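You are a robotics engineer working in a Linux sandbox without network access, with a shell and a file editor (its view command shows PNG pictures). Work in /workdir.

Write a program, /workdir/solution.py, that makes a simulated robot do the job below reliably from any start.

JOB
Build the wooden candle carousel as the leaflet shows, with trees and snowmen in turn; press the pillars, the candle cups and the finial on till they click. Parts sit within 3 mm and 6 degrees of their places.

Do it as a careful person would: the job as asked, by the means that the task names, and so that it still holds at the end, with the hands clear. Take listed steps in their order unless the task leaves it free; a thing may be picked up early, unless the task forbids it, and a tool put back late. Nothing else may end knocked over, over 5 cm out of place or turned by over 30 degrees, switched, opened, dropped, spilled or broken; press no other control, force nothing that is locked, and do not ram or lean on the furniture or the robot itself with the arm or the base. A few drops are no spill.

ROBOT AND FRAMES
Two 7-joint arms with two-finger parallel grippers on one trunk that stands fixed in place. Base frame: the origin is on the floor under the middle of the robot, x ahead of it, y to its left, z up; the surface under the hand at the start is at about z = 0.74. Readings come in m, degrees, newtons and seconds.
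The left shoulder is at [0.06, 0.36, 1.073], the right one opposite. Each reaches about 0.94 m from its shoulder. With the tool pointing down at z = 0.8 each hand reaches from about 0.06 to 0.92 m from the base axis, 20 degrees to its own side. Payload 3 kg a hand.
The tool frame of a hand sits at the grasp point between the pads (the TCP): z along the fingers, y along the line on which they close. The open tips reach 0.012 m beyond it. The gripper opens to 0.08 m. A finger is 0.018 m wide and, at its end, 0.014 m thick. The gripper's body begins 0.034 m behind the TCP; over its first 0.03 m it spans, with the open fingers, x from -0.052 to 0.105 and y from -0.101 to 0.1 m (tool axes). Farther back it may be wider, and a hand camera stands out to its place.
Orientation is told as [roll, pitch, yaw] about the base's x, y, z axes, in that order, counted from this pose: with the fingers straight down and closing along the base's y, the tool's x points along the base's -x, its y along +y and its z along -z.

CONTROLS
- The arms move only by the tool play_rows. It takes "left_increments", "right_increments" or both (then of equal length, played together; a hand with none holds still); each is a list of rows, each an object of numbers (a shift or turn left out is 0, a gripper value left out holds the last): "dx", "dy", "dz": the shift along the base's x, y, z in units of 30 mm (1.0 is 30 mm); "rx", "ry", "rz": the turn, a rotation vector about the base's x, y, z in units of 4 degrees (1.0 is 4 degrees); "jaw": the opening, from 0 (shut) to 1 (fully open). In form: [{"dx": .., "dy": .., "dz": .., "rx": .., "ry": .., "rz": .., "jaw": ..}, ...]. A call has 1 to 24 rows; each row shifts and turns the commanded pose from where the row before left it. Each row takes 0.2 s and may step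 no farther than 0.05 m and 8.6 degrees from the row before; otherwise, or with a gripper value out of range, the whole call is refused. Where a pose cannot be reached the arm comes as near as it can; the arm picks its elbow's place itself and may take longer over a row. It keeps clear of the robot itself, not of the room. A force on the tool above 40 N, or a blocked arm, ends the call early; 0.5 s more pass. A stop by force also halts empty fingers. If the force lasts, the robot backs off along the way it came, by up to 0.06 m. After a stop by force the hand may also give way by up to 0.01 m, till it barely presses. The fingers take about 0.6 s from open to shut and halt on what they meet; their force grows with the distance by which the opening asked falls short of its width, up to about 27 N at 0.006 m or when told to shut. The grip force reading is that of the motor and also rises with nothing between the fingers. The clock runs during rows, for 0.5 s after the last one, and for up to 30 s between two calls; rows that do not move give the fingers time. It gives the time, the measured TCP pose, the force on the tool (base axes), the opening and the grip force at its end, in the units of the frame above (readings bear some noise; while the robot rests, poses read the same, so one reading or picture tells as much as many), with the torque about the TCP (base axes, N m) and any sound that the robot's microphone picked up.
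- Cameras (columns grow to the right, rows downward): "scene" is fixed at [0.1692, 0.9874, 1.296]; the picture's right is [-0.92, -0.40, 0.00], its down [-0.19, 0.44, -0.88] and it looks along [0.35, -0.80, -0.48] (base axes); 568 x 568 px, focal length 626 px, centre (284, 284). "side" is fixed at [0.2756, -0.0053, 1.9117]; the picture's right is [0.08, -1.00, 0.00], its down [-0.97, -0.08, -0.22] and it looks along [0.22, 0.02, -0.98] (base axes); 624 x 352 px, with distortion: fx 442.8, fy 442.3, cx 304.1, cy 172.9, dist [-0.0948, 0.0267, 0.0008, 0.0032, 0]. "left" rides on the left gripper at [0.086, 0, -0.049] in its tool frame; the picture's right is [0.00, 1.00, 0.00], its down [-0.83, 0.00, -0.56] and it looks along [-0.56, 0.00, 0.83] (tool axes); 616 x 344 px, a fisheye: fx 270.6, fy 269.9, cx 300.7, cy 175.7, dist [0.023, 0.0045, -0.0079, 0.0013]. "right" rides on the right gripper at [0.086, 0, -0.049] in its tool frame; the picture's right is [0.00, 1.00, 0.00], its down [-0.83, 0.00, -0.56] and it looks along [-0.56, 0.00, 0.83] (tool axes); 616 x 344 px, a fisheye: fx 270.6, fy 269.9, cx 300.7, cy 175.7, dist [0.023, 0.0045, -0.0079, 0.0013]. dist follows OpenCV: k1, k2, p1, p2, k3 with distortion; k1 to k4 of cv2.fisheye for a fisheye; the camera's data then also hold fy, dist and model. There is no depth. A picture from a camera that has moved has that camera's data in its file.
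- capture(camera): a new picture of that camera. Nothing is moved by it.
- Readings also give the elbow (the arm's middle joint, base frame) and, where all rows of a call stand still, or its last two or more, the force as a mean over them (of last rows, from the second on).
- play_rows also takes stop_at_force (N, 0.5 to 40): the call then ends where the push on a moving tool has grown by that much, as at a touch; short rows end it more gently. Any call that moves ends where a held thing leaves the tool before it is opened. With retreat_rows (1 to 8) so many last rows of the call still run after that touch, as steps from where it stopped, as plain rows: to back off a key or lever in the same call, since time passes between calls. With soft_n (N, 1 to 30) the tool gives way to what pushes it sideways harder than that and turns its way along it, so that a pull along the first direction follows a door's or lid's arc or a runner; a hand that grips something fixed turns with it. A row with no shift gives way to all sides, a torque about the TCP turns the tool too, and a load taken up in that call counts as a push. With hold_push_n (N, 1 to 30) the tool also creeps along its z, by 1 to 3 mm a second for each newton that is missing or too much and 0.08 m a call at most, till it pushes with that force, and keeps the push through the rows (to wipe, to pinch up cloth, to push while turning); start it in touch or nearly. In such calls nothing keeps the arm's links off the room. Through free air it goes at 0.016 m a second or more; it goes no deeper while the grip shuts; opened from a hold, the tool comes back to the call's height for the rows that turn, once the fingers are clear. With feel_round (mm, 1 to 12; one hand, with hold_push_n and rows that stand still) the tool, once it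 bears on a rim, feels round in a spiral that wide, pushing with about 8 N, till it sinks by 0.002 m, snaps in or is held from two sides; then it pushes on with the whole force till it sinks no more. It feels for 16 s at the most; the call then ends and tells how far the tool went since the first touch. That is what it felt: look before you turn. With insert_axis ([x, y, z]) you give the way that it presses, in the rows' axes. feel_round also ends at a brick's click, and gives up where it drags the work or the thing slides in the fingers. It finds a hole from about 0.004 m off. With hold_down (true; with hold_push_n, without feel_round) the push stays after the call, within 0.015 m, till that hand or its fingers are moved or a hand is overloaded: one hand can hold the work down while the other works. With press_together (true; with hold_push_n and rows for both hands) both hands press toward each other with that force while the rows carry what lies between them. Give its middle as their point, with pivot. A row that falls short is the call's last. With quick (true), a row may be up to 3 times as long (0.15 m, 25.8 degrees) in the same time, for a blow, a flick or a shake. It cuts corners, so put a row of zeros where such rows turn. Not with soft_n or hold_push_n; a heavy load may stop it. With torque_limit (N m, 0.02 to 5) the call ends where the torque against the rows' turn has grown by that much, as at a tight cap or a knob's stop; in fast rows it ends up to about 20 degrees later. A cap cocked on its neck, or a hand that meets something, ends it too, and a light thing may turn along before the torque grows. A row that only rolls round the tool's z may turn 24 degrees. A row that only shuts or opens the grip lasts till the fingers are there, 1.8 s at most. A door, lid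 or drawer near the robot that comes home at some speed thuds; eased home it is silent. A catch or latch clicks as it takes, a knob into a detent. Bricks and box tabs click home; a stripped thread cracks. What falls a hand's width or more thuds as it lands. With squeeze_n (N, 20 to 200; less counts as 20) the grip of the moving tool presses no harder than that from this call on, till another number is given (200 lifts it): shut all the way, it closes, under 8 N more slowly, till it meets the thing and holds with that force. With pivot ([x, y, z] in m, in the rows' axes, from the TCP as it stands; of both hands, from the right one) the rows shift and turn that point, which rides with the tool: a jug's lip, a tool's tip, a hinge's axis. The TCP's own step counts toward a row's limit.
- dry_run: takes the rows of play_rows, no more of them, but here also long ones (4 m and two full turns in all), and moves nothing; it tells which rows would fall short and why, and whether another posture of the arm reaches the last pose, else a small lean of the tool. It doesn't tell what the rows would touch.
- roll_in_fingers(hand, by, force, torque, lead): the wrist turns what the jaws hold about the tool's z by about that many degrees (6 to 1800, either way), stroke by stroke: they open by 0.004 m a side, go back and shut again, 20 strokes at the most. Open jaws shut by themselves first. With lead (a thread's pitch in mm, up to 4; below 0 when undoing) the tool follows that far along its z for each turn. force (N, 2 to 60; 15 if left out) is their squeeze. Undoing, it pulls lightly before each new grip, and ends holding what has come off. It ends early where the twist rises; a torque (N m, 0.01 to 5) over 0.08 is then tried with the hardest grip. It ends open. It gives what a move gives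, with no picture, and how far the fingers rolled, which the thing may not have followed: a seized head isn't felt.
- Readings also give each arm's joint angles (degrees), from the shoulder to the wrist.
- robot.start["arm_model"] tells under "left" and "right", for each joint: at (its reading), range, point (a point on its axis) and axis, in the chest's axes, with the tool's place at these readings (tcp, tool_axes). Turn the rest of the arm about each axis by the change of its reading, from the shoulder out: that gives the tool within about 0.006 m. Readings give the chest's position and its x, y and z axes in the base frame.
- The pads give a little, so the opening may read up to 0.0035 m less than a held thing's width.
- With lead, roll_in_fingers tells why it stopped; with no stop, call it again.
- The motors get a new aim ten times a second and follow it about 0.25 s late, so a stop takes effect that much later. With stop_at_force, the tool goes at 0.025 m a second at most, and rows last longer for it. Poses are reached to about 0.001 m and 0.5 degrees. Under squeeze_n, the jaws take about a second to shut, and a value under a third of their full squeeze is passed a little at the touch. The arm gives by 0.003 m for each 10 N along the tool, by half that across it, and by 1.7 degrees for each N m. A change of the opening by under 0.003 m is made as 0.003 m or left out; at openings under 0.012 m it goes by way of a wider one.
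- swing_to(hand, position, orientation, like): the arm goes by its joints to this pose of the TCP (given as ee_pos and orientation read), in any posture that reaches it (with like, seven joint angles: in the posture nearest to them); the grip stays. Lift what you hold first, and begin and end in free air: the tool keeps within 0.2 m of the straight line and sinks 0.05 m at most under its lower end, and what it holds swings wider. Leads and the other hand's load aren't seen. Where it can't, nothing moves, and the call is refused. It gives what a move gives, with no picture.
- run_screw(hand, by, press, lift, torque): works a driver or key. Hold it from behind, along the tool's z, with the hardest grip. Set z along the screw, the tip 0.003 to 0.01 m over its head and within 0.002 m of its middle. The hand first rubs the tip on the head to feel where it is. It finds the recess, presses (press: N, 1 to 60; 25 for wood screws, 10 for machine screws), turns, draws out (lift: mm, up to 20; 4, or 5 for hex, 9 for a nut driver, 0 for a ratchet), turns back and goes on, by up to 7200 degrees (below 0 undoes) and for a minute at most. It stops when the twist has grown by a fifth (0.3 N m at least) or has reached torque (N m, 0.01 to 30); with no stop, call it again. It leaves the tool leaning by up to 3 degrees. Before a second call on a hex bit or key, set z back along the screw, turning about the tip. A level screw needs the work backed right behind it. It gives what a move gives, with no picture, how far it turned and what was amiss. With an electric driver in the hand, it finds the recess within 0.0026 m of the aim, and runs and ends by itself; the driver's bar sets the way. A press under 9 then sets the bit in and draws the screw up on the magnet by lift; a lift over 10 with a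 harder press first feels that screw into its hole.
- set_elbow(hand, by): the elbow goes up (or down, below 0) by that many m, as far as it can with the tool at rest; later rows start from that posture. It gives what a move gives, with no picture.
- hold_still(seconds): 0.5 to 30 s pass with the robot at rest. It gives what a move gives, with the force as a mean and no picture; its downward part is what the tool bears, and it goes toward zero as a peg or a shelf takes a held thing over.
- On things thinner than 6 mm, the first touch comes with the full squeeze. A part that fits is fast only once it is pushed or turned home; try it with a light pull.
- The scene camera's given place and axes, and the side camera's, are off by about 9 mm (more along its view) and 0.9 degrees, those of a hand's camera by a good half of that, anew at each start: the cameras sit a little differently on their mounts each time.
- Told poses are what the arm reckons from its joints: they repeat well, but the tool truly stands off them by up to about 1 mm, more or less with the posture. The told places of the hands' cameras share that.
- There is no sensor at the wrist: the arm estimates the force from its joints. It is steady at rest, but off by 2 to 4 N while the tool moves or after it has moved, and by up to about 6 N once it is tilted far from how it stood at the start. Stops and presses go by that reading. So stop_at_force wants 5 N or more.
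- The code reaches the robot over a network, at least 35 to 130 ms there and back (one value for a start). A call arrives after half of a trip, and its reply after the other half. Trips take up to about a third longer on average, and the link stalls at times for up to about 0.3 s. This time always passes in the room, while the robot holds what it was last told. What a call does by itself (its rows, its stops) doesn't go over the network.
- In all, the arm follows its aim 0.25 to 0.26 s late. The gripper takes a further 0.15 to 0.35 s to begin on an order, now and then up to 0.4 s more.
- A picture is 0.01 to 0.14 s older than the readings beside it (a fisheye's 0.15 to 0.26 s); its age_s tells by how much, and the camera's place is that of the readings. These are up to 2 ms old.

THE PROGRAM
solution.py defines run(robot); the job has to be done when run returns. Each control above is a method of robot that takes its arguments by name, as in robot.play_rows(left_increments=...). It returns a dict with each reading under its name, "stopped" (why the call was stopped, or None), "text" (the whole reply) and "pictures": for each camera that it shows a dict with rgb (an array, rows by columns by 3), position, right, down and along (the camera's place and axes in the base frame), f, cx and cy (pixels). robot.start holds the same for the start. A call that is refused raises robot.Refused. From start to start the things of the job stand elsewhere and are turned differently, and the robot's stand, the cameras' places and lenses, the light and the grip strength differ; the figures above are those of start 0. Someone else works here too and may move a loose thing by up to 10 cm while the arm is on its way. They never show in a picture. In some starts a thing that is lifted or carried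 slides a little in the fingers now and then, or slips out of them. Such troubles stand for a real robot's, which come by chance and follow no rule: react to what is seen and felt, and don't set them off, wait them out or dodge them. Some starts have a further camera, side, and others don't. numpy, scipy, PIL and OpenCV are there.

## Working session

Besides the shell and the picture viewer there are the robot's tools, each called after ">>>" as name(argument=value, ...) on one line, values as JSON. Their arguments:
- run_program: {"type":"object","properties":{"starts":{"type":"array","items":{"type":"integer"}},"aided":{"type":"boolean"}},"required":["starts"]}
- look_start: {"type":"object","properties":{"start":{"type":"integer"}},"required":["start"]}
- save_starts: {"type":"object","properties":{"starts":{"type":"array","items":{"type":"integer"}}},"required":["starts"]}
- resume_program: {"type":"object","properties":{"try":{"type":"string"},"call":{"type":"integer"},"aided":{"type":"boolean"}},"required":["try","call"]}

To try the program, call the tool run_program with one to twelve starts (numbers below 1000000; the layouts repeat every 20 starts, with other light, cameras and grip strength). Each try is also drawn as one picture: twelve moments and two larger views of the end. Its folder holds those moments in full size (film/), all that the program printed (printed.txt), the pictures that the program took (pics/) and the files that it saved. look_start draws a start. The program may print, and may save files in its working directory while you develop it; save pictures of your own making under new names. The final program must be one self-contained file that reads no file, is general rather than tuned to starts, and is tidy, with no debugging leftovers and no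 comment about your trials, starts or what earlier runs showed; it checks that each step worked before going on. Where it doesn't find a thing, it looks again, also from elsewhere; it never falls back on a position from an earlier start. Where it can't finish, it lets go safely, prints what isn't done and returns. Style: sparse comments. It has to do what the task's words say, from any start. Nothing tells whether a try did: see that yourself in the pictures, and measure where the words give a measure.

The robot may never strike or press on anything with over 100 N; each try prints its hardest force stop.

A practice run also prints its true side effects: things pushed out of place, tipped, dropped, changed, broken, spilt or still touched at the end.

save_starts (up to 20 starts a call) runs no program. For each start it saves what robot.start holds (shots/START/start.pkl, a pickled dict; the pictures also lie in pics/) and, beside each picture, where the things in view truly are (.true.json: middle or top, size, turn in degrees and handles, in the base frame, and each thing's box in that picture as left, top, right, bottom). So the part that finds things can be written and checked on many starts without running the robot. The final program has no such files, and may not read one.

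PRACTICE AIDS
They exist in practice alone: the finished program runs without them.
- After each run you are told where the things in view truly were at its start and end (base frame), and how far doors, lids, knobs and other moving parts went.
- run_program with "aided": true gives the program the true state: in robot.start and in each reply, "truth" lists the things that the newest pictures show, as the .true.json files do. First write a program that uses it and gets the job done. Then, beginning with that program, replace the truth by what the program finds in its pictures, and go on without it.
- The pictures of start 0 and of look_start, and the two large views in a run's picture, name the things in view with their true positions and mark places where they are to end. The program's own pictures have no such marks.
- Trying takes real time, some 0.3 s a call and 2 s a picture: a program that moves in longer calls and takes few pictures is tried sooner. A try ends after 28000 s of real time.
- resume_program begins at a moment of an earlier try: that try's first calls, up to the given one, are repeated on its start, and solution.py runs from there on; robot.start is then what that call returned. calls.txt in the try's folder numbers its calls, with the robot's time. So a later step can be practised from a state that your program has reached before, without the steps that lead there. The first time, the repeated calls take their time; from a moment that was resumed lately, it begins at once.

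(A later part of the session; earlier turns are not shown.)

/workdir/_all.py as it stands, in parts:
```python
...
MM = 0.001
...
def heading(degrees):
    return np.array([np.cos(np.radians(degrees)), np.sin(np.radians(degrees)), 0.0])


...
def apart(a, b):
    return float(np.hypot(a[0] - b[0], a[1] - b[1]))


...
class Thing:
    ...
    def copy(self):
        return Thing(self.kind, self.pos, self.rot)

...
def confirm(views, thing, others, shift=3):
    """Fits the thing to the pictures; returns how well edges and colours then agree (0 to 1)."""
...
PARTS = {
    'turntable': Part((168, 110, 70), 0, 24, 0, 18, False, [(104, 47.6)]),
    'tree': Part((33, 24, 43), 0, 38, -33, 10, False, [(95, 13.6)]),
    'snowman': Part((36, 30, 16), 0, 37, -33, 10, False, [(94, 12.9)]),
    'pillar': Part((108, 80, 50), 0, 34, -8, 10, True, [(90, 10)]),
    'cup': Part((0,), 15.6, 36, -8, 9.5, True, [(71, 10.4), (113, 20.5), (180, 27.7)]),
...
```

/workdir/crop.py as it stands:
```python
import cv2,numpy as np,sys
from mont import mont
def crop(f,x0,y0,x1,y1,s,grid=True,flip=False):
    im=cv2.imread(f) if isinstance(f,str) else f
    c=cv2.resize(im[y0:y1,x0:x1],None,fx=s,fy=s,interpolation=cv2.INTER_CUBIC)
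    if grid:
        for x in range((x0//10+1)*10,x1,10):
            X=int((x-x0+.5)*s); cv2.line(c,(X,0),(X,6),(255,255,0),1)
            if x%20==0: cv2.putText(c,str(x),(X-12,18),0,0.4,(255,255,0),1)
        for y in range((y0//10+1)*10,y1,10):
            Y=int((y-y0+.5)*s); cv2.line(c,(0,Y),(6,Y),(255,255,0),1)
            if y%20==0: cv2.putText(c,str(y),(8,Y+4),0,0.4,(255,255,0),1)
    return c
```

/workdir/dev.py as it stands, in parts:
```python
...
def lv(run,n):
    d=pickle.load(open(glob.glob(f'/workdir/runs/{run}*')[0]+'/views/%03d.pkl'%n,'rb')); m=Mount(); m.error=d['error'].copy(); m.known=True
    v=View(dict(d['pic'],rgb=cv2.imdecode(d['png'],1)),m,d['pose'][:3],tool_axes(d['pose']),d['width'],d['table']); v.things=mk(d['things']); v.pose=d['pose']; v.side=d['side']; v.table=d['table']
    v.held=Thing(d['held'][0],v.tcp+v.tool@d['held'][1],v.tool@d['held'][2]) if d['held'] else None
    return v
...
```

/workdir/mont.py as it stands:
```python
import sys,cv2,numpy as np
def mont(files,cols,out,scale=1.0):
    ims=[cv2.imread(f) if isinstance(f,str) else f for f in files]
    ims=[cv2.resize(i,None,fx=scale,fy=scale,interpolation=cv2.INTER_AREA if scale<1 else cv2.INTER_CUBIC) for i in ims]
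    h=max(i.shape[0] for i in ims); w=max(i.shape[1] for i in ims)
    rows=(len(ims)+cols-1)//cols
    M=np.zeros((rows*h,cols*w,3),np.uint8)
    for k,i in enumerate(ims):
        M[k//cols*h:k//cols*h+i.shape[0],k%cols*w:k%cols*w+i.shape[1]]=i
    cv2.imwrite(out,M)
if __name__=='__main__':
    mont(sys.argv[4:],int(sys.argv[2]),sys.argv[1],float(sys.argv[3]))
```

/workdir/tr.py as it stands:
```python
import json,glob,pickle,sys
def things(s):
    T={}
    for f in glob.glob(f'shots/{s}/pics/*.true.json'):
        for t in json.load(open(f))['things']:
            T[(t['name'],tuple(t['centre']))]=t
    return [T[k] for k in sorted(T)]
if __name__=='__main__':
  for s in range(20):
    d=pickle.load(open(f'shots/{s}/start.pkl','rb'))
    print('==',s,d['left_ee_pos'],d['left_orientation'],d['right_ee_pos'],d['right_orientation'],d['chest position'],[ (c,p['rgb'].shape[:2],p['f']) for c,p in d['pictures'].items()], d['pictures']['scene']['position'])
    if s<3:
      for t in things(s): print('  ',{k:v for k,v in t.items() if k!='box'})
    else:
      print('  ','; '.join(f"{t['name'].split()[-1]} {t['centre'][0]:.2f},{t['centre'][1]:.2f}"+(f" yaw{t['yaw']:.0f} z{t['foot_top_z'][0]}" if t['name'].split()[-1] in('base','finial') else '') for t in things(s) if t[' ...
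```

```bash
cd /workdir; cat sv.py; python3 sv.py 016_start316 135 146; grep -n "snowman" runs/016_start316/log.txt | cut -c1-200 | head -40
```

```text
"""sv.py run n n n ... : montage of logged views with the believed things drawn"""
from dev import *
run=sys.argv[1]; ims=[]; box=eval(os.environ.get('BOX','(150,30,460,344)')); sc=float(os.environ.get('S',1.3))
for n in sys.argv[2:]:
    raw=n.endswith('r'); v=lv(run,int(n.rstrip('r')))
    th=([v.held] if v.held else [])+v.things
    im=crop(v.rgb[...,::-1].copy(),*box,sc,grid=False) if raw or not th else draw(v,th,sc,box=box)
    cv2.putText(im,n,(5,15),0,.5,(0,0,255),2); ims.append(im)
mont(ims,int(os.environ.get('C',4)),'v/a.jpg')
51:57.8 found snowman [0.79 <snowman 842.4 -20.6 741.8 tip0.0 0.0> 0.65 <snowman 483.0 -29.2 741.8 tip0.0 0.0>]
99:146.7 found snowman [0.85 <snowman 843.5 -23.1 741.2 tip0.0 0.0> 0.68 <snowman 483.2 -30.0 742.1 tip0.0 0.0>]
185:280.7 move cost 0.7 left <snowman 483.2 -30.0 742.1 tip0.0 0.0> pick [483.2 -30.0 778.1|0.0 -36.0 -192.0] -> <snowman 682.1 114.4 774.3 tip0.0 0.0> place [682.1 114.4 810.3|0.0 -36.0 -132.0]
190:290.5 at pick 0.81 <snowman 483.2 -30.0 742.1 tip0.0 0.0> <snowman 483.6 -30.4 742.3 tip0.0 0.0>
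196:298.0 held snowman 0.91 [-0.06 -0.05 -0.14]
201:306.8 TROUBLE DROP snowman r32 h144
240:354.7 found snowman [0.92 <snowman 843.2 -22.6 741.5 tip0.0 0.0> 0.73 <snowman 673.2 146.8 777.9 tip96.7 164.0>]
256:397.1 examined 4 <snowman 673.2 146.8 777.9 tip96.7 164.0> [0.79 <snowman 673.3 146.9 776.4 tip94.9 163.9> 0.78 <snowman 673.3 146.9 776.5 tip95.1 163.9> 0.28 <snowman 643.0 140.4 766.2 tip114.3 8
273:432.4 move cost 6.1 right <snowman 673.3 146.9 776.4 tip94.9 163.9> pick [621.1 161.9 783.4|0.0 40.0 163.9] -> None place [0 0 0|0 0 0] open 31
278:441.8 at pick 0.84 <snowman 673.3 146.9 776.4 tip94.9 163.9> <snowman 673.0 144.8 775.3 tip94.0 163.6>
282:447.4 TROUBLE the snowman was missed
333:509.7 found snowman [0.92 <snowman 843.0 -22.3 741.6 tip0.0 0.0> 0.75 <snowman 680.6 149.1 777.6 tip96.2 176.4>]
347:540.5 examined 4 <snowman 680.6 149.1 777.6 tip96.2 176.4> [0.76 <snowman 680.8 148.9 776.7 tip95.2 176.4> 0.76 <snowman 680.8 148.8 776.6 tip95.1 176.4> 0.21 <snowman 648.7 146.9 819.8 tip155.9 1
353:550.0 move cost 10.5 right <snowman 680.8 148.9 776.7 tip95.2 176.4> pick [638.7 151.5 783.9|0.0 28.0 146.4] -> None place [0 0 0|0 0 0] open 55
358:559.5 at pick 0.78 <snowman 680.8 148.9 776.7 tip95.2 176.4> <snowman 680.3 147.8 776.3 tip95.4 176.3>
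362:565.1 TROUBLE the snowman was missed
419:632.1 found snowman [0.93 <snowman 843.4 -22.7 741.7 tip0.0 0.0> 0.70 <snowman 683.2 142.2 776.7 tip95.9 166.4>]
435:664.1 examined 4 <snowman 683.2 142.2 776.7 tip95.9 166.4> [0.80 <snowman 683.3 142.0 776.1 tip95.0 165.9> 0.80 <snowman 683.3 142.0 776.2 tip95.1 166.0> 0.21 <snowman 675.8 142.5 762.8 tip56.3 16
439:667.5 move cost 8.6 left <snowman 683.3 142.0 776.1 tip95.0 165.9> pick [642.3 152.2 776.3|0.0 0.0 -44.1] -> None place [0 0 0|0 0 0] open 43
444:674.1 at pick 0.95 <snowman 683.3 142.0 776.1 tip95.0 165.9> <snowman 683.1 142.3 776.6 tip95.8 166.2>
450:681.4 held snowman 0.34 [0.29 -0.60 -0.13]
530:784.0 found snowman [0.88 <snowman 843.2 -22.4 741.7 tip0.0 0.0> 0.69 <snowman 820.1 239.4 755.8 tip96.4 139.8>]
556:846.9 examined 4 <snowman 820.1 239.4 755.8 tip96.4 139.8> [0.83 <snowman 820.3 239.3 754.3 tip95.7 139.7> 0.83 <snowman 820.3 239.4 754.2 tip95.6 139.7> 0.83 <snowman 820.3 239.4 754.2 tip95.6 13
631:950.8 found snowman [0.91 <snowman 843.0 -22.5 741.6 tip0.0 0.0> 0.83 <snowman 820.3 239.3 755.1 tip96.7 140.0>]
739:1088.0 move cost 4.3 right <snowman 843.0 -22.5 741.6 tip0.0 0.0> pick [843.0 -22.5 777.6|0.0 -36.0 0.0] -> <snowman 644.4 50.0 772.9 tip0.0 0.0> place [644.4 50.0 808.9|0.0 -36.0 84.0]
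744:1093.8 at pick 0.23 <snowman 843.0 -22.5 741.6 tip0.0 0.0> <snowman 843.4 -23.4 741.0 tip0.0 0.0>
745:1093.8 TROUBLE the snowman is not where it was
800:1158.2 found snowman [0.85 <snowman 820.2 239.0 755.2 tip96.6 139.5> 0.59 <snowman 843.4 -22.7 741.3 tip0.0 0.0>]
851:1234.3 found snowman [0.86 <snowman 820.4 239.5 755.0 tip96.2 140.2> 0.63 <snowman 843.1 -22.3 741.5 tip0.0 0.0>]
905:1314.0 found snowman [0.86 <snowman 820.5 239.5 755.2 tip96.5 139.8> 0.60 <snowman 843.4 -22.6 741.3 tip0.0 0.0>]
951:1385.3 found snowman [0.82 <snowman 820.4 239.3 755.3 tip96.5 139.8> 0.59 <snowman 843.0 -22.3 741.8 tip0.0 0.0>]
997:1455.9 found snowman [0.83 <snowman 820.4 239.4 755.1 tip96.4 139.9> 0.59 <snowman 842.9 -22.6 741.8 tip0.0 0.0>]
1042:1525.7 found snowman [0.79 <snowman 820.7 239.3 755.1 tip96.7 139.9> 0.60 <snowman 843.4 -22.5 741.9 tip0.0 0.0>]
1096:1602.6 found snowman [0.86 <snowman 820.2 239.4 755.5 tip96.8 139.8> 0.58 <snowman 842.8 -22.3 741.9 tip0.0 0.0>]
```

View /workdir/v/a.jpg

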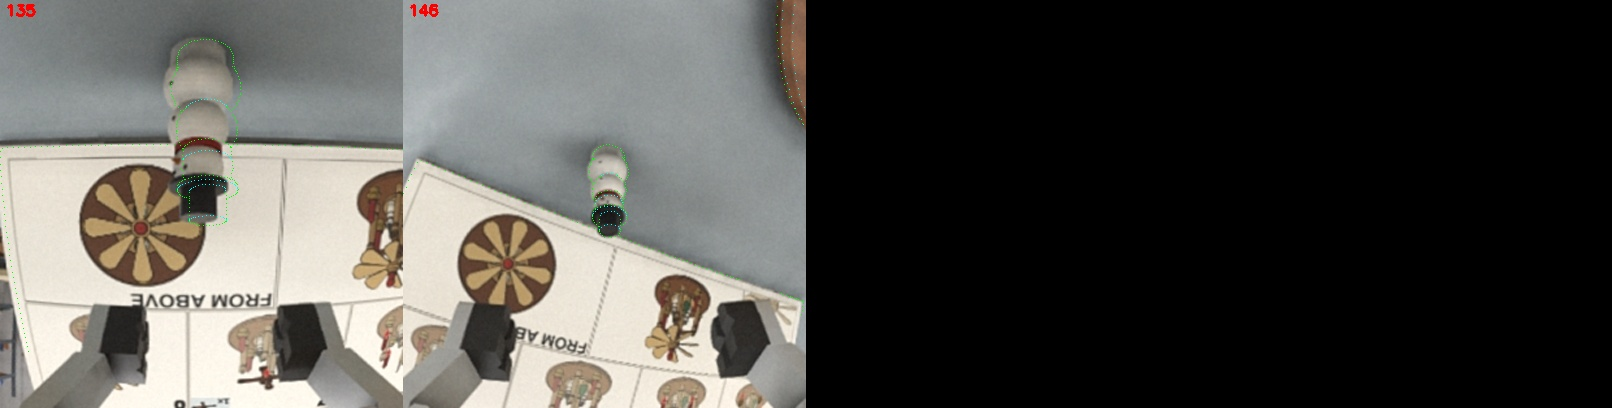

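```bash
cd /workdir; cat src/c_vision.py
```

```text
# ---------------------------------------------------------------- seeing

# Mean and spread of each colour as log(r/g), log(g/b), log(g), relative to the table's.
COLOURS = [
    (TABLE, (0, 0, -0.02), (0.018, 0.018, 0.1)),
    (TABLE, (0.02, 0.015, -0.3), (0.03, 0.03, 0.2)),
    (WOOD, (0.33, 0.46, -0.45), (0.05, 0.05, 0.25)),
    (WOOD, (0.25, 0.38, -0.02), (0.035, 0.04, 0.15)),
    (WOOD, (0.15, 0.28, 0.24), (0.05, 0.045, 0.12)),
    (WALNUT, (0.35, 0.26, -0.46), (0.04, 0.04, 0.18)),
    (WALNUT, (0.45, 0.33, -1.1), (0.07, 0.06, 0.3)),
    (BRASS, (0.38, 1.17, -0.75), (0.07, 0.2, 0.3)),
    (BRASS, (0.28, 0.82, -0.3), (0.05, 0.1, 0.25)),
    (BRASS, (0.1, 0.6, 0.3), (0.08, 0.15, 0.25)),
    (RED, (1.15, 0.13, -1.3), (0.12, 0.06, 0.3)),
    (RED, (0.85, 0.08, -0.75), (0.14, 0.05, 0.25)),
    (GREEN, (-0.38, 0.34, -0.6), (0.09, 0.06, 0.28)),
    (WHITE, (0.08, 0.07, 0.05), (0.03, 0.022, 0.2)),
    (WHITE, (0.05, 0.05, 0.3), (0.03, 0.025, 0.1)),
    (BLACK, (0.05, 0.0, -0.85), (0.03, 0.03, 0.28)),
]
FINGER = MM * np.array([(x, y, z) for x in (-10, 10)
                        for y, z in ((0, 12), (14, 12), (0, -7), (20, -8), (16, -36), (36, -36))])


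def sample(image, uv, border=0.0):
    flat = uv.reshape(-1, 2).astype(np.float32)
    padded = np.pad(flat, ((0, -len(flat) % 1024 or 1024), (0, 0))).reshape(-1, 1024, 2)
    values = cv2.remap(image, padded, None, cv2.INTER_LINEAR, borderValue=border)
    return values.reshape(-1, *image.shape[2:])[:len(flat)].reshape(*uv.shape[:-1], *image.shape[2:])


class Mount:
    """How a hand camera sits off its told place: a shift and a turn in its own axes."""

    def __init__(self):
        self.error = np.zeros(6)
        self.known = False


class View:
    def __init__(self, picture, mount, tcp, tool, width, table):
        self.rgb, self.mount = picture['rgb'], mount
        self.told = np.array(picture['position'], float)
        u, _, vt = np.linalg.svd(np.array([picture['right'], picture['down'], picture['along']], float))
        self.told_axes = u @ vt
        self.focal = np.array([picture['f'], picture['fy']])
        self.centre = np.array([picture['cx'], picture['cy']])
        self.dist = picture['dist']
        self.tcp, self.tool, self.width = tcp, tool, width
        self.arm_error = np.zeros(3)
        self.place()
        self.mask_fingers()
        self._classify(table)

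    def place(self):
        self.eye = self.told + self.mount.error[:3] @ self.told_axes + self.arm_error
        self.axes = turn(self.mount.error[3:]) @ self.told_axes

    def project(self, points):
        c = (points - self.eye) @ self.axes.T
        r = np.hypot(c[..., 0], c[..., 1]) + 1e-12
        angle = np.minimum(np.arctan2(r, c[..., 2]), 1.45)
        t, k = angle * angle, self.dist
        scale = angle * (1 + t * (k[0] + t * (k[1] + t * (k[2] + t * k[3])))) / r
        return self.centre + self.focal * c[..., :2] * scale[..., None]

    def mask_fingers(self):
        rows, columns = self.rgb.shape[:2]
        mask = np.zeros((rows, columns), np.uint8)
        for side in (1, -1):
            corners = self.tcp + ((FINGER + (0, self.width / 2, 0)) * (1, side, 1)) @ self.tool.T
            cv2.fillConvexPoly(mask, cv2.convexHull(self.project(corners).round().astype(np.int32)), 1)
        margin = 5 if self.mount.known else 41
        v, u = np.indices(mask.shape)
        self.clear = ((cv2.dilate(mask, np.ones((margin, margin), np.uint8)) == 0) & (v > 2) & (v < rows - 3)
                      & (np.hypot(u - self.centre[0], v - self.centre[1]) < 295)).astype(np.float32)

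    def _classify(self, table):
        smooth = cv2.GaussianBlur(self.rgb.astype(np.float32), (0, 0), 0.6)
        log = np.log(smooth + 6)
        tone = np.dstack([log[..., 0] - log[..., 1], log[..., 1] - log[..., 2], log[..., 1]])
        uv = self.project(grid(0.008) + UP * table)
        spots = sample(tone, uv[sample(self.clear, uv) > 0.99])
        spots = spots[(spots[:, 2] > 3.6) & (np.abs(spots[:, :2]) < 0.3).all(1)]
        warmth = spots[:, 0] + spots[:, 1]
        reference = np.median(spots[warmth < np.percentile(warmth, 10) + 0.07], axis=0)
        tone -= reference
        odds = np.zeros((8, *tone.shape[:2]), np.float32)
        for colour, mean, spread in COLOURS:
            far = (((tone - np.float32(mean)) / np.float32(spread)) ** 2).sum(2)
            odds[colour] += (1 + far / 6) ** -4.5 / np.prod(spread)
        odds[WHITE] += 1e6 * (smooth.min(2) > 246) * (reference[2] < 5.52)
        self.colours = odds / (odds.sum(0) + 0.1)
        r, g, b = np.moveaxis(smooth, 2, 0) * np.float32(150 / np.exp(reference[2]))
        self.contrast = np.dstack([(r + g + b) / 3, r - g, (r + g) / 2 - b])

    def edges(self, uv, out, colour, reach):
        """How far the likeliest edge lies from uv along out (px), and its weight."""
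        t = np.arange(-reach - 2.5, reach + 0.51, 0.25)
        line = uv[:, None] + out[:, None] * t[:, None]
        along = (out[:, ::-1] * (1, -1))[:, None]
        tone = sum(sample(self.contrast, line[:, 8:] + along * k) for k in (-0.7, 0, 0.7)) / 3
        step = np.linalg.norm(tone[:, 4:] - tone[:, :-4], axis=2)
        inside = np.full(step.shape, 0.4, np.float32)
        for c in np.unique(colour[colour >= 0]):
            inside[colour == c] = sample(self.colours[c], line[colour == c, 2:-10])
        t = t[10:-2]
        peak = np.zeros(step.shape, bool)
        peak[:, 1:-1] = (step[:, 1:-1] >= step[:, 2:]) & (step[:, 1:-1] >= step[:, :-2])
        merit = np.sqrt(step) * peak * (0.5 + inside) * np.exp(-0.5 * (t / reach) ** 2)
        i, k = np.clip(merit.argmax(1), 1, len(t) - 2), np.arange(len(uv))
        a, b, c = step[k, i - 1], step[k, i], step[k, i + 1]
        offset = t[i] + 0.25 * np.clip(0.5 * (a - c) / np.minimum(a - 2 * b + c, -1e-6), -1, 1)
        return offset, np.clip((b - 2) / 12, 0, 1) * (merit.max(1) > 0)


def grid(step, low=(0.2, -0.62), high=(1.0, 0.8)):
    x, y = np.meshgrid(np.arange(low[0], high[0], step), np.arange(low[1], high[1], step), indexing='ij')
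    return np.stack([x, y, 0 * x], -1)


def square(centre, size):
    return centre[:2] - size, centre[:2] + size


def votes(views, points, colour):
    """The share of that colour at the points, over the views that show them."""
    total, seen = np.zeros(points.shape[:-1]), np.zeros(points.shape[:-1])
    for view in views:
        uv = view.project(points)
        weight = sample(view.clear, uv) / (((points - view.eye) ** 2).sum(-1) + 0.01)
        total += weight * sample(view.colours[colour], uv)
        seen += weight
    return total / (seen + 0.5)


def likeness(views, shape, places, rot):
    return sum(weight * votes(views, places[..., None, :] + points @ rot.T, colour).mean(-1)
               for colour, weight, points in shape.marks)


def visible_edges(view, things, others):
    rows = []
    for thing in things:
        eye = thing.local(view.eye)
        step = max(np.linalg.norm(thing.middle - view.eye), 0.09) * 2.5 / view.focal[0]
        local = np.vstack([p.outline(eye, step * (2 if getattr(p, 'radius', 0) > 0.05 else 1))
                           for p in thing.shape.pieces])
        rows.append(np.c_[thing.world(local[:, :3]), local[:, 3:6] @ thing.rot.T, local[:, 6:9] @ thing.rot.T,
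                          local[:, 9]])
    rows = np.vstack(rows)
    rows = rows[sample(view.clear, view.project(rows[:, :3])) > 0.99]
    for thing in [*things, *others]:
        rows = rows[~thing.hides(rows[:, :3], view.eye)]
    return rows


def refine(views, things, spread, reaches=(4, 2.5, 1.5, 1.5), others=(), pivot=None, axes=EYE, mount=None):
    """Moves the things as one body till their edges lie on the pictures'; returns the share that does.

    spread: how far they may shift (mm) and turn (degrees) along axes.
    With mount, that is fitted too, and so is the arm's own small error in each view.
    """
    pivot = things[0].pos.copy() if pivot is None else np.array(pivot)
    spread, done = np.r_[np.array(spread[:3]) * MM, np.radians(spread[3:])], np.zeros(6)
    if mount is not None:
        leeway = np.r_[[6 * MM] * 3, [0.01] * 3, [0.6 * MM] * 3 * len(views)]
        errors = np.hstack([mount.error] + [view.arm_error for view in views])
        spread, done = np.r_[spread, leeway], np.r_[done, errors / leeway]
    share = 0.0
    for reach in reaches:
        blocks = []
        for view, own in zip(views, np.eye(len(views))):
            rows = visible_edges(view, things, others)
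            if len(rows) < 3:
                continue
            points = rows[:, :3]
            uv = view.project(points)
            slope = np.stack([view.project(points + 1e-5 * e) - uv for e in EYE], -1) / 1e-5
            out = unit(np.einsum('nij,nj->ni', slope, rows[:, 3:6]))[:, ::-1] * (1, -1)
            gain = np.einsum('ni,nij->nj', out, slope)
            sign = np.where((gain * rows[:, 6:9]).sum(1) < 0, -1, 1)[:, None]
            out, gain = out * sign, gain * sign
            offset, weight = view.edges(uv, out, rows[:, 9].astype(int), reach)
            block = [offset, weight, rows[:, 9] >= 0, gain @ axes, np.cross(points - pivot, gain) @ axes]
            if mount is not None:
                block += [-gain @ view.told_axes.T, np.cross(points - view.eye, gain) @ view.axes.T,
                          np.kron(own, -gain)]
            blocks.append(np.column_stack(block))
        if sum(map(len, blocks)) < 12:
            return 0.0
        data = np.vstack(blocks)
        offset, weight, rim, slope = data[:, 0], data[:, 1], data[:, 2] > 0, data[:, 3:] * spread
        weight = weight * np.where(rim, 1, 0.5)
        change = np.zeros(len(spread))
        for scale in np.geomspace(reach, max(reach / 4, 0.4), 10):
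            w = weight / (1 + ((slope @ change - offset) / scale) ** 2) / 0.8 ** 2
            normal = slope.T @ (slope * w[:, None]) + np.eye(len(spread))
            change = np.linalg.solve(normal, slope.T @ (w * offset) - done)
        share = float(np.mean(((np.abs(slope @ change - offset) < 0.9) & (weight > 0.15))[rim])) if rim.any() else 0.0
        done += change
        change *= spread
        for thing in things:
            thing.move(axes @ change[:3], turn(axes @ change[3:6]), pivot)
        pivot += axes @ change[:3]
        if mount is not None:
            mount.error += change[6:12]
            for view, error in zip(views, change[12:].reshape(-1, 3)):
                view.arm_error += error
                view.place()
    return share


def overlaps(thing, others):
    mine = thing.posts()
    for other in others:
        theirs = other.posts()
        gaps = np.linalg.norm(mine[:, None, :2] - theirs[:, :2], axis=2) - mine[:, None, 2] - theirs[:, 2]
        if gaps.min() < -6 * MM and thing.pos[2] < theirs[gaps.min(0) < -6 * MM, 3].max() - 14 * MM:
            return True
    return False


def clashes(a, b):
    """Whether two poses of a kind can only be one and the same thing."""
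    cores = [t.world(stem(0.2, 0.8, 9) * t.shape.height) for t in (a, b)]
    return np.linalg.norm(cores[0][:, None] - cores[1], axis=2).min() < 1.2 * a.shape.radius


def best_yaw(views, thing):
    """Turns a disc with pegs to where its pegs show."""
    pegs = np.array([p.at + UP * z * MM for p in thing.shape.pieces if p.at[:2].any() for z in (4, 7)])
    scores = []
    for yaw in range(0, 90, 2):
        points = thing.pos + pegs @ spin(yaw).T
        score = 0.0
        for view in views:
            side = unit(np.cross(points - view.eye, UP)) * 6 * MM
            uv = view.project(np.array([points, points + side, points - side]))
            tone = sample(view.contrast, uv)
            both = np.sqrt(np.maximum(((tone[0] - tone[1]) * (tone[0] - tone[2])).sum(1), 0))
            score += (np.minimum(both, 30) * sample(view.clear, uv).min(0)).sum()
        scores.append(score)
    thing.rot = spin(2 * np.argmax(scores))


def candidates(views, kind, relief, rests, area):
    """Likely poses of a kind on the free part of the table, best first."""
    shape = SHAPES[kind]
    cell = 8 * MM if shape.radius > 0.04 else 4 * MM
    places = grid(cell, *area).reshape(-1, 3)
    places = places[relief.heights(places, 2) == 0]
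    colour, _, points = shape.marks[0]
    key = points.mean(0)
    found = []
    for tip, lift in rests:
        tipped = turn([0, np.radians(tip), 0])
        period = 360 if 0 < tip < 180 else shape.period * (kind not in ('base', 'turntable'))
        yaws = range(-24, 25, 3) if kind == 'leaflet' else np.arange(0, period or 1, 15 if tip else 6)
        spots = places + UP * (relief.table + lift * MM + (tipped @ key)[2])
        strength = votes(views, spots, colour)
        if kind == 'leaflet':
            strength *= votes(views, spots - (0.025, 0, 0.01), TABLE)
        order = np.argsort(-strength)[:min(int((strength > 0.25).sum()), 2500)]
        for yaw in yaws if len(order) else ():
            rot = spin(yaw) @ tipped
            feet = spots[order] - rot @ key
            scores = likeness(views, shape, feet, rot)
            found += [(scores[i], feet[i], rot) for i in np.argsort(-scores)[:300] if scores[i] > 0.2]
    return distinct(kind, found)


def tumbled(views, kind, relief, area):
    """Likely poses of a kind at any angle, on top of or against the things of the relief, best first."""
    shape = SHAPES[kind]
    cell = 6 * MM if shape.radius > 0.04 else 4 * MM
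    space = grid(cell, *area)[:, :, None] + UP * (relief.table + cell * np.arange(42))[:, None]
    free = space[..., 2] > relief.heights(space, 2)
    volumes = {c: np.pad(votes(views, space, c) * free, 1) for c in {mark[0] for mark in shape.marks}}
    colour, _, points = shape.marks[0]
    strength = volumes[colour][1:-1, 1:-1, 1:-1]
    if shape.radius > 0.04:
        strength = uniform_filter(strength, 5) * free
    spots = space.reshape(-1, 3)[np.argsort(-strength.ravel())[:2500]]
    found = []
    for axis, twist in itertools.product(unit(globe((0, 0, 0), 1, 260)), range(0, shape.period or 1, 15)):
        rot = spin(bearing(axis)) @ turn([0, np.arccos(axis[2]), 0]) @ spin(twist)
        feet, scores = spots - rot @ points.mean(0), 0
        for c, weight, marks in shape.marks:
            cells = np.round((feet[:, None] + marks @ rot.T - space[0, 0, 0]) / cell + 1).astype(int)
            scores += weight * volumes[c].ravel()[np.ravel_multi_index(cells.T, volumes[c].shape, 'clip')].mean(0)
        found += [(scores[i], feet[i], rot) for i in np.argsort(-scores)[:12] if scores[i] > 0.15]
    return distinct(kind, found)


def distinct(kind, found):
    """The best few of (score, foot, turn) that differ from each other, as things."""
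    shape, kept = SHAPES[kind], []
    front = 0 if kind == 'rack' else 2
    for _, foot, rot in sorted(found, key=lambda f: -f[0]):
        thing = Thing(kind, foot, rot)
        if all(apart(thing.middle, k.middle) > min(1.3 * shape.radius, 0.04) or rot[:, front] @ k.rot[:, front] < 0.7
               for k in kept):
            kept.append(thing)
            if len(kept) >= 6 + 2 * shape.count:
                break
    return kept


def likely_turns(views, disc, load):
    """How far a disc may have turned, going by its pegs and by the colours of its load."""
    if disc.kind == 'fan':
        return [0, -15, 15]
    bare = disc.copy()
    best_yaw(views, bare)
    angles = np.arange(-42, 43, 3) if disc.kind == 'base' else np.arange(0, 360, 8)
    scores = [sum(likeness(views, t.shape, disc.pos + (t.pos - disc.pos) @ spin(a).T[None], EYE)[0] for t in load)
              for a in angles]
    return [0, wrap(bare.yaw - disc.yaw, 90)] + list(angles[np.argsort(scores)[-3:]]) * bool(load)


def find_turn(views, things, angles, others, riders=()):
    """Turns the things about the first one's axis to where they fit best, trying each of the angles."""
    old, fits = things[0].copy(), []
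    for angle in angles:
        copies = [t.copy() for t in things]
        for copy in copies:
            copy.move(0, spin(angle), old.pos)
        share = refine(views, copies, (0.6, 0.6, 0.3, 0, 0, 4), (5, 3, 2, 1.5), [*others, *riders])
        fits.append((share - 0.03 * bool(angle), copies[0]))
    best = max(fits, key=lambda f: f[0])[1]
    note('turn', wrap(best.yaw - old.yaw), [f[0] for f in fits], best)
    for thing in [*things, *riders]:
        thing.move(best.pos - old.pos, best.rot @ old.rot.T, old.pos)


def confirm(views, thing, others, shift=3):
    """Fits the thing to the pictures; returns how well edges and colours then agree (0 to 1)."""
    wide = thing.shape.radius > 0.04 or shift > 3 and not thing.upright
    reaches = (9, 6, 4, 2.5, 1.5, 1.5) if wide else (4, 2.5, 1.5, 1.5)
    if thing.kind in ('base', 'turntable') and thing.upright and shift > 3:
        refine(views, [thing], (shift, shift, 0.7, 0, 0, 0), reaches[:4], others)
        best_yaw(views, thing)
    slack = (0.7, 0, 0, 3 * bool(thing.shape.period)) if thing.upright else (shift / 3, shift, shift, 8)
    share = refine(views, [thing], (shift, shift, *slack), reaches, others, thing.middle)
    return share * agreement(views, thing, others)


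def agreement(views, thing, others):
    """The share of the thing's open marks that show their colour."""
    total = seen = 0.0
    for view in views:
        for colour, weight, points in thing.shape.marks:
            if weight > 0:
                points = thing.world(points)
                uv = view.project(points)
                shown = sample(view.clear, uv) / (((points - view.eye) ** 2).sum(-1) + 0.01)
                for other in others:
                    shown[other.hides(points, view.eye)] = 0
                total += weight * (shown * sample(view.colours[colour], uv)).mean()
                seen += weight * shown.mean()
    return total / (seen + 0.3)
```

```bash
cd /workdir; grep -h "at pick" runs/01[1456]*/log.txt | awk '{print $4}' | sort -n | awk '{a[NR]=$1} END{print NR, a[1],a[5],a[10],a[20],a[40],a[int(NR/2)]}'; grep -B1 "at pick 0\.[0-5]" runs/01[1456]*/log.txt | cut -c1-170 | grep -v "^--"
```

```text
593 0.00 0.00 0.57 0.64 0.68 0.87
runs/011_start127/log.txt-555.4 picture 61
runs/011_start127/log.txt:555.4 at pick 0.57 <pillar 657.7 -111.4 748.9 tip0.0 0.0> <pillar 657.7 -111.6 749.3 tip0.0 0.0>
runs/011_start133/log.txt-478.2 picture 56
runs/011_start133/log.txt:478.2 at pick 0.58 <pillar 712.2 -332.2 748.2 tip0.0 0.0> <pillar 712.6 -332.4 748.8 tip0.0 0.0>
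runs/011_start133/log.txt-516.1 picture 61
runs/011_start133/log.txt:516.1 at pick 0.56 <pillar 706.8 -272.4 748.1 tip0.0 0.0> <pillar 707.0 -272.6 749.0 tip0.0 0.0>
runs/011_start133/log.txt-711.1 picture 77
runs/011_start133/log.txt:711.1 at pick 0.00 <cup 521.1 -272.2 741.2 tip0.0 0.0> <cup 521.1 -272.3 741.2 tip0.0 0.0>
runs/014_start202/log.txt-637.7 picture 72
runs/014_start202/log.txt:637.7 at pick 0.00 <cup 704.2 17.8 740.9 tip0.0 0.0> <cup 704.2 17.8 740.9 tip0.0 0.0>
runs/014_start211/log.txt-625.1 picture 74
runs/014_start211/log.txt:625.1 at pick 0.00 <cup 327.8 -53.0 742.1 tip0.0 0.0> <cup 326.9 -54.2 742.2 tip0.0 0.0>
runs/014_start212/log.txt-493.8 picture 56
runs/014_start212/log.txt:493.8 at pick 0.59 <pillar 662.5 -112.2 747.9 tip0.0 0.0> <pillar 663.1 -113.1 747.2 tip0.0 0.0>
runs/015_start200/log.txt-617.0 picture 71
runs/015_start200/log.txt:617.0 at pick 0.57 <pillar 569.5 -360.2 747.8 tip0.0 0.0> <pillar 569.6 -360.3 748.2 tip0.0 0.0>
runs/015_start200/log.txt-785.5 picture 91
runs/015_start200/log.txt:785.5 at pick 0.00 <cup 439.3 -357.7 740.8 tip0.0 0.0> <cup 439.3 -357.7 740.8 tip0.0 0.0>
runs/015_start213/log.txt-1030.8 picture 126
runs/015_start213/log.txt:1030.8 at pick 0.00 <finial 599.6 280.6 741.8 tip0.0 0.0> <finial 601.6 279.9 741.8 tip0.0 0.0>
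runs/016_start306/log.txt-814.6 picture 92
runs/016_start306/log.txt:814.6 at pick 0.00 <cup 395.4 -151.8 741.6 tip0.0 0.0> <cup 395.4 -151.8 741.6 tip0.0 0.0>
runs/016_start315/log.txt-1113.0 picture 142
runs/016_start315/log.txt:1113.0 at pick 0.36 <cup 569.1 -144.9 741.8 tip0.0 0.0> <cup 568.1 -144.1 741.7 tip0.0 0.0>
runs/016_start316/log.txt-1093.8 picture 135
runs/016_start316/log.txt:1093.8 at pick 0.23 <snowman 843.0 -22.5 741.6 tip0.0 0.0> <snowman 843.4 -23.4 741.0 tip0.0 0.0>
```

```bash
cd /workdir; cat > t30.py <<'EOF'
import os; os.environ['NOTE']='off'
from dev import *
import re
rng=np.random.default_rng(1)
def best(view,part,others):
    fits=[]
    for shift in [np.zeros(3)]+[heading(a)*3*MM for a in range(0,360,90)]:
        t=part.copy(); t.pos=t.pos+shift
        fits.append((confirm([view],t,others)-0.05*bool(shift.any()),t))
        if fits[0][0]>0.8: break
    return max(fits,key=lambda f:f[0])
res=[]
for f in sorted(glob.glob('runs/01[56]*/log.txt')):
    L=open(f).read().splitlines()
    for a,b in zip(L,L[1:]):
        if 'at pick' in b and (rng.random()<0.4 or float(b.split()[3])<0.5):
            n=int(a.split()[-1]); v=lv(f.split('/')[1],n)
            m=re.findall(r'<(\w+) ([-\d.]+) ([-\d.]+) ([-\d.]+)',b); p=np.array(m[0][1:],float)*MM; q=np.array(m[1][1:],float)*MM
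            part=min([t for t in v.things if t.kind==m[0][0]],key=lambda t:np.linalg.norm(t.pos-p)); others=[t for t in v.things if t is not part]
            s0=float(b.split()[3])
            sb,tb=best(v,part,others)
            t=part.copy(); t.pos=t.pos+(q-p)*(1,1,0)+heading(rng.uniform(0,360))*2.5*MM
            u=t.copy(); s1=confirm([v],u,others); s2,w=best(v,t,others)
            res.append((part.kind,s0,sb,apart(tb.pos,q)/MM,s1,apart(u.pos,q)/MM,s2,apart(w.pos,q)/MM))
            if s0<0.5 or apart(tb.pos,q)>0.8*MM: print(f.split('/')[1],n,fmt(list(res[-1])))
for k in PARTS:
    r=np.array([x[1:] for x in res if x[0]==k and x[1]>0.5])
    if len(r): print(k,len(r),'now: score %.2f min %.2f err %.2f max %.1f | multi: %.2f min %.2f err %.2f max %.1f'%(r[:,3].mean(),r[:,3].min(),r[:,4].mean(),r[:,4].max(),r[:,5].mean(),r[:,5].min(),r[:,6].mean(),r[:,6].max()))
EOF
time python3 t30.py
```

```text
015_start200 91 [cup 0.00 0.00 0.04 0.00 2.38 0.00 2.38]
015_start213 126 [finial 0.00 0.00 0.04 0.00 3.26 0.00 3.26]
016_start306 92 [cup 0.00 0.00 0.04 0.00 2.52 0.00 2.52]
016_start315 142 [cup 0.36 0.36 0.04 0.26 2.96 0.28 0.64]
016_start316 135 [snowman 0.23 0.89 1.88 0.11 2.19 0.89 1.88]
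turntable 2 now: score 0.86 min 0.85 err 0.04 max 0.1 | multi: 0.86 min 0.85 err 0.04 max 0.1
tree 16 now: score 0.89 min 0.68 err 0.04 max 0.1 | multi: 0.89 min 0.68 err 0.04 max 0.1
snowman 17 now: score 0.80 min 0.36 err 0.06 max 0.3 | multi: 0.83 min 0.66 err 0.04 max 0.1
pillar 30 now: score 0.72 min 0.58 err 0.05 max 0.1 | multi: 0.72 min 0.58 err 0.05 max 0.1
cup 22 now: score 0.80 min 0.27 err 0.16 max 2.1 | multi: 0.84 min 0.74 err 0.05 max 0.1
candle 24 now: score 0.89 min 0.12 err 0.28 max 3.1 | multi: 0.93 min 0.88 err 0.14 max 0.4
frame 8 now: score 0.86 min 0.84 err 0.04 max 0.1 | multi: 0.86 min 0.84 err 0.04 max 0.1
fan 7 now: score 0.86 min 0.82 err 0.04 max 0.1 | multi: 0.86 min 0.82 err 0.04 max 0.1
finial 9 now: score 0.94 min 0.92 err 0.07 max 0.1 | multi: 0.94 min 0.92 err 0.07 max 0.1
real	0m28.785s
user	0m28.881s
sys	0m0.076s
```

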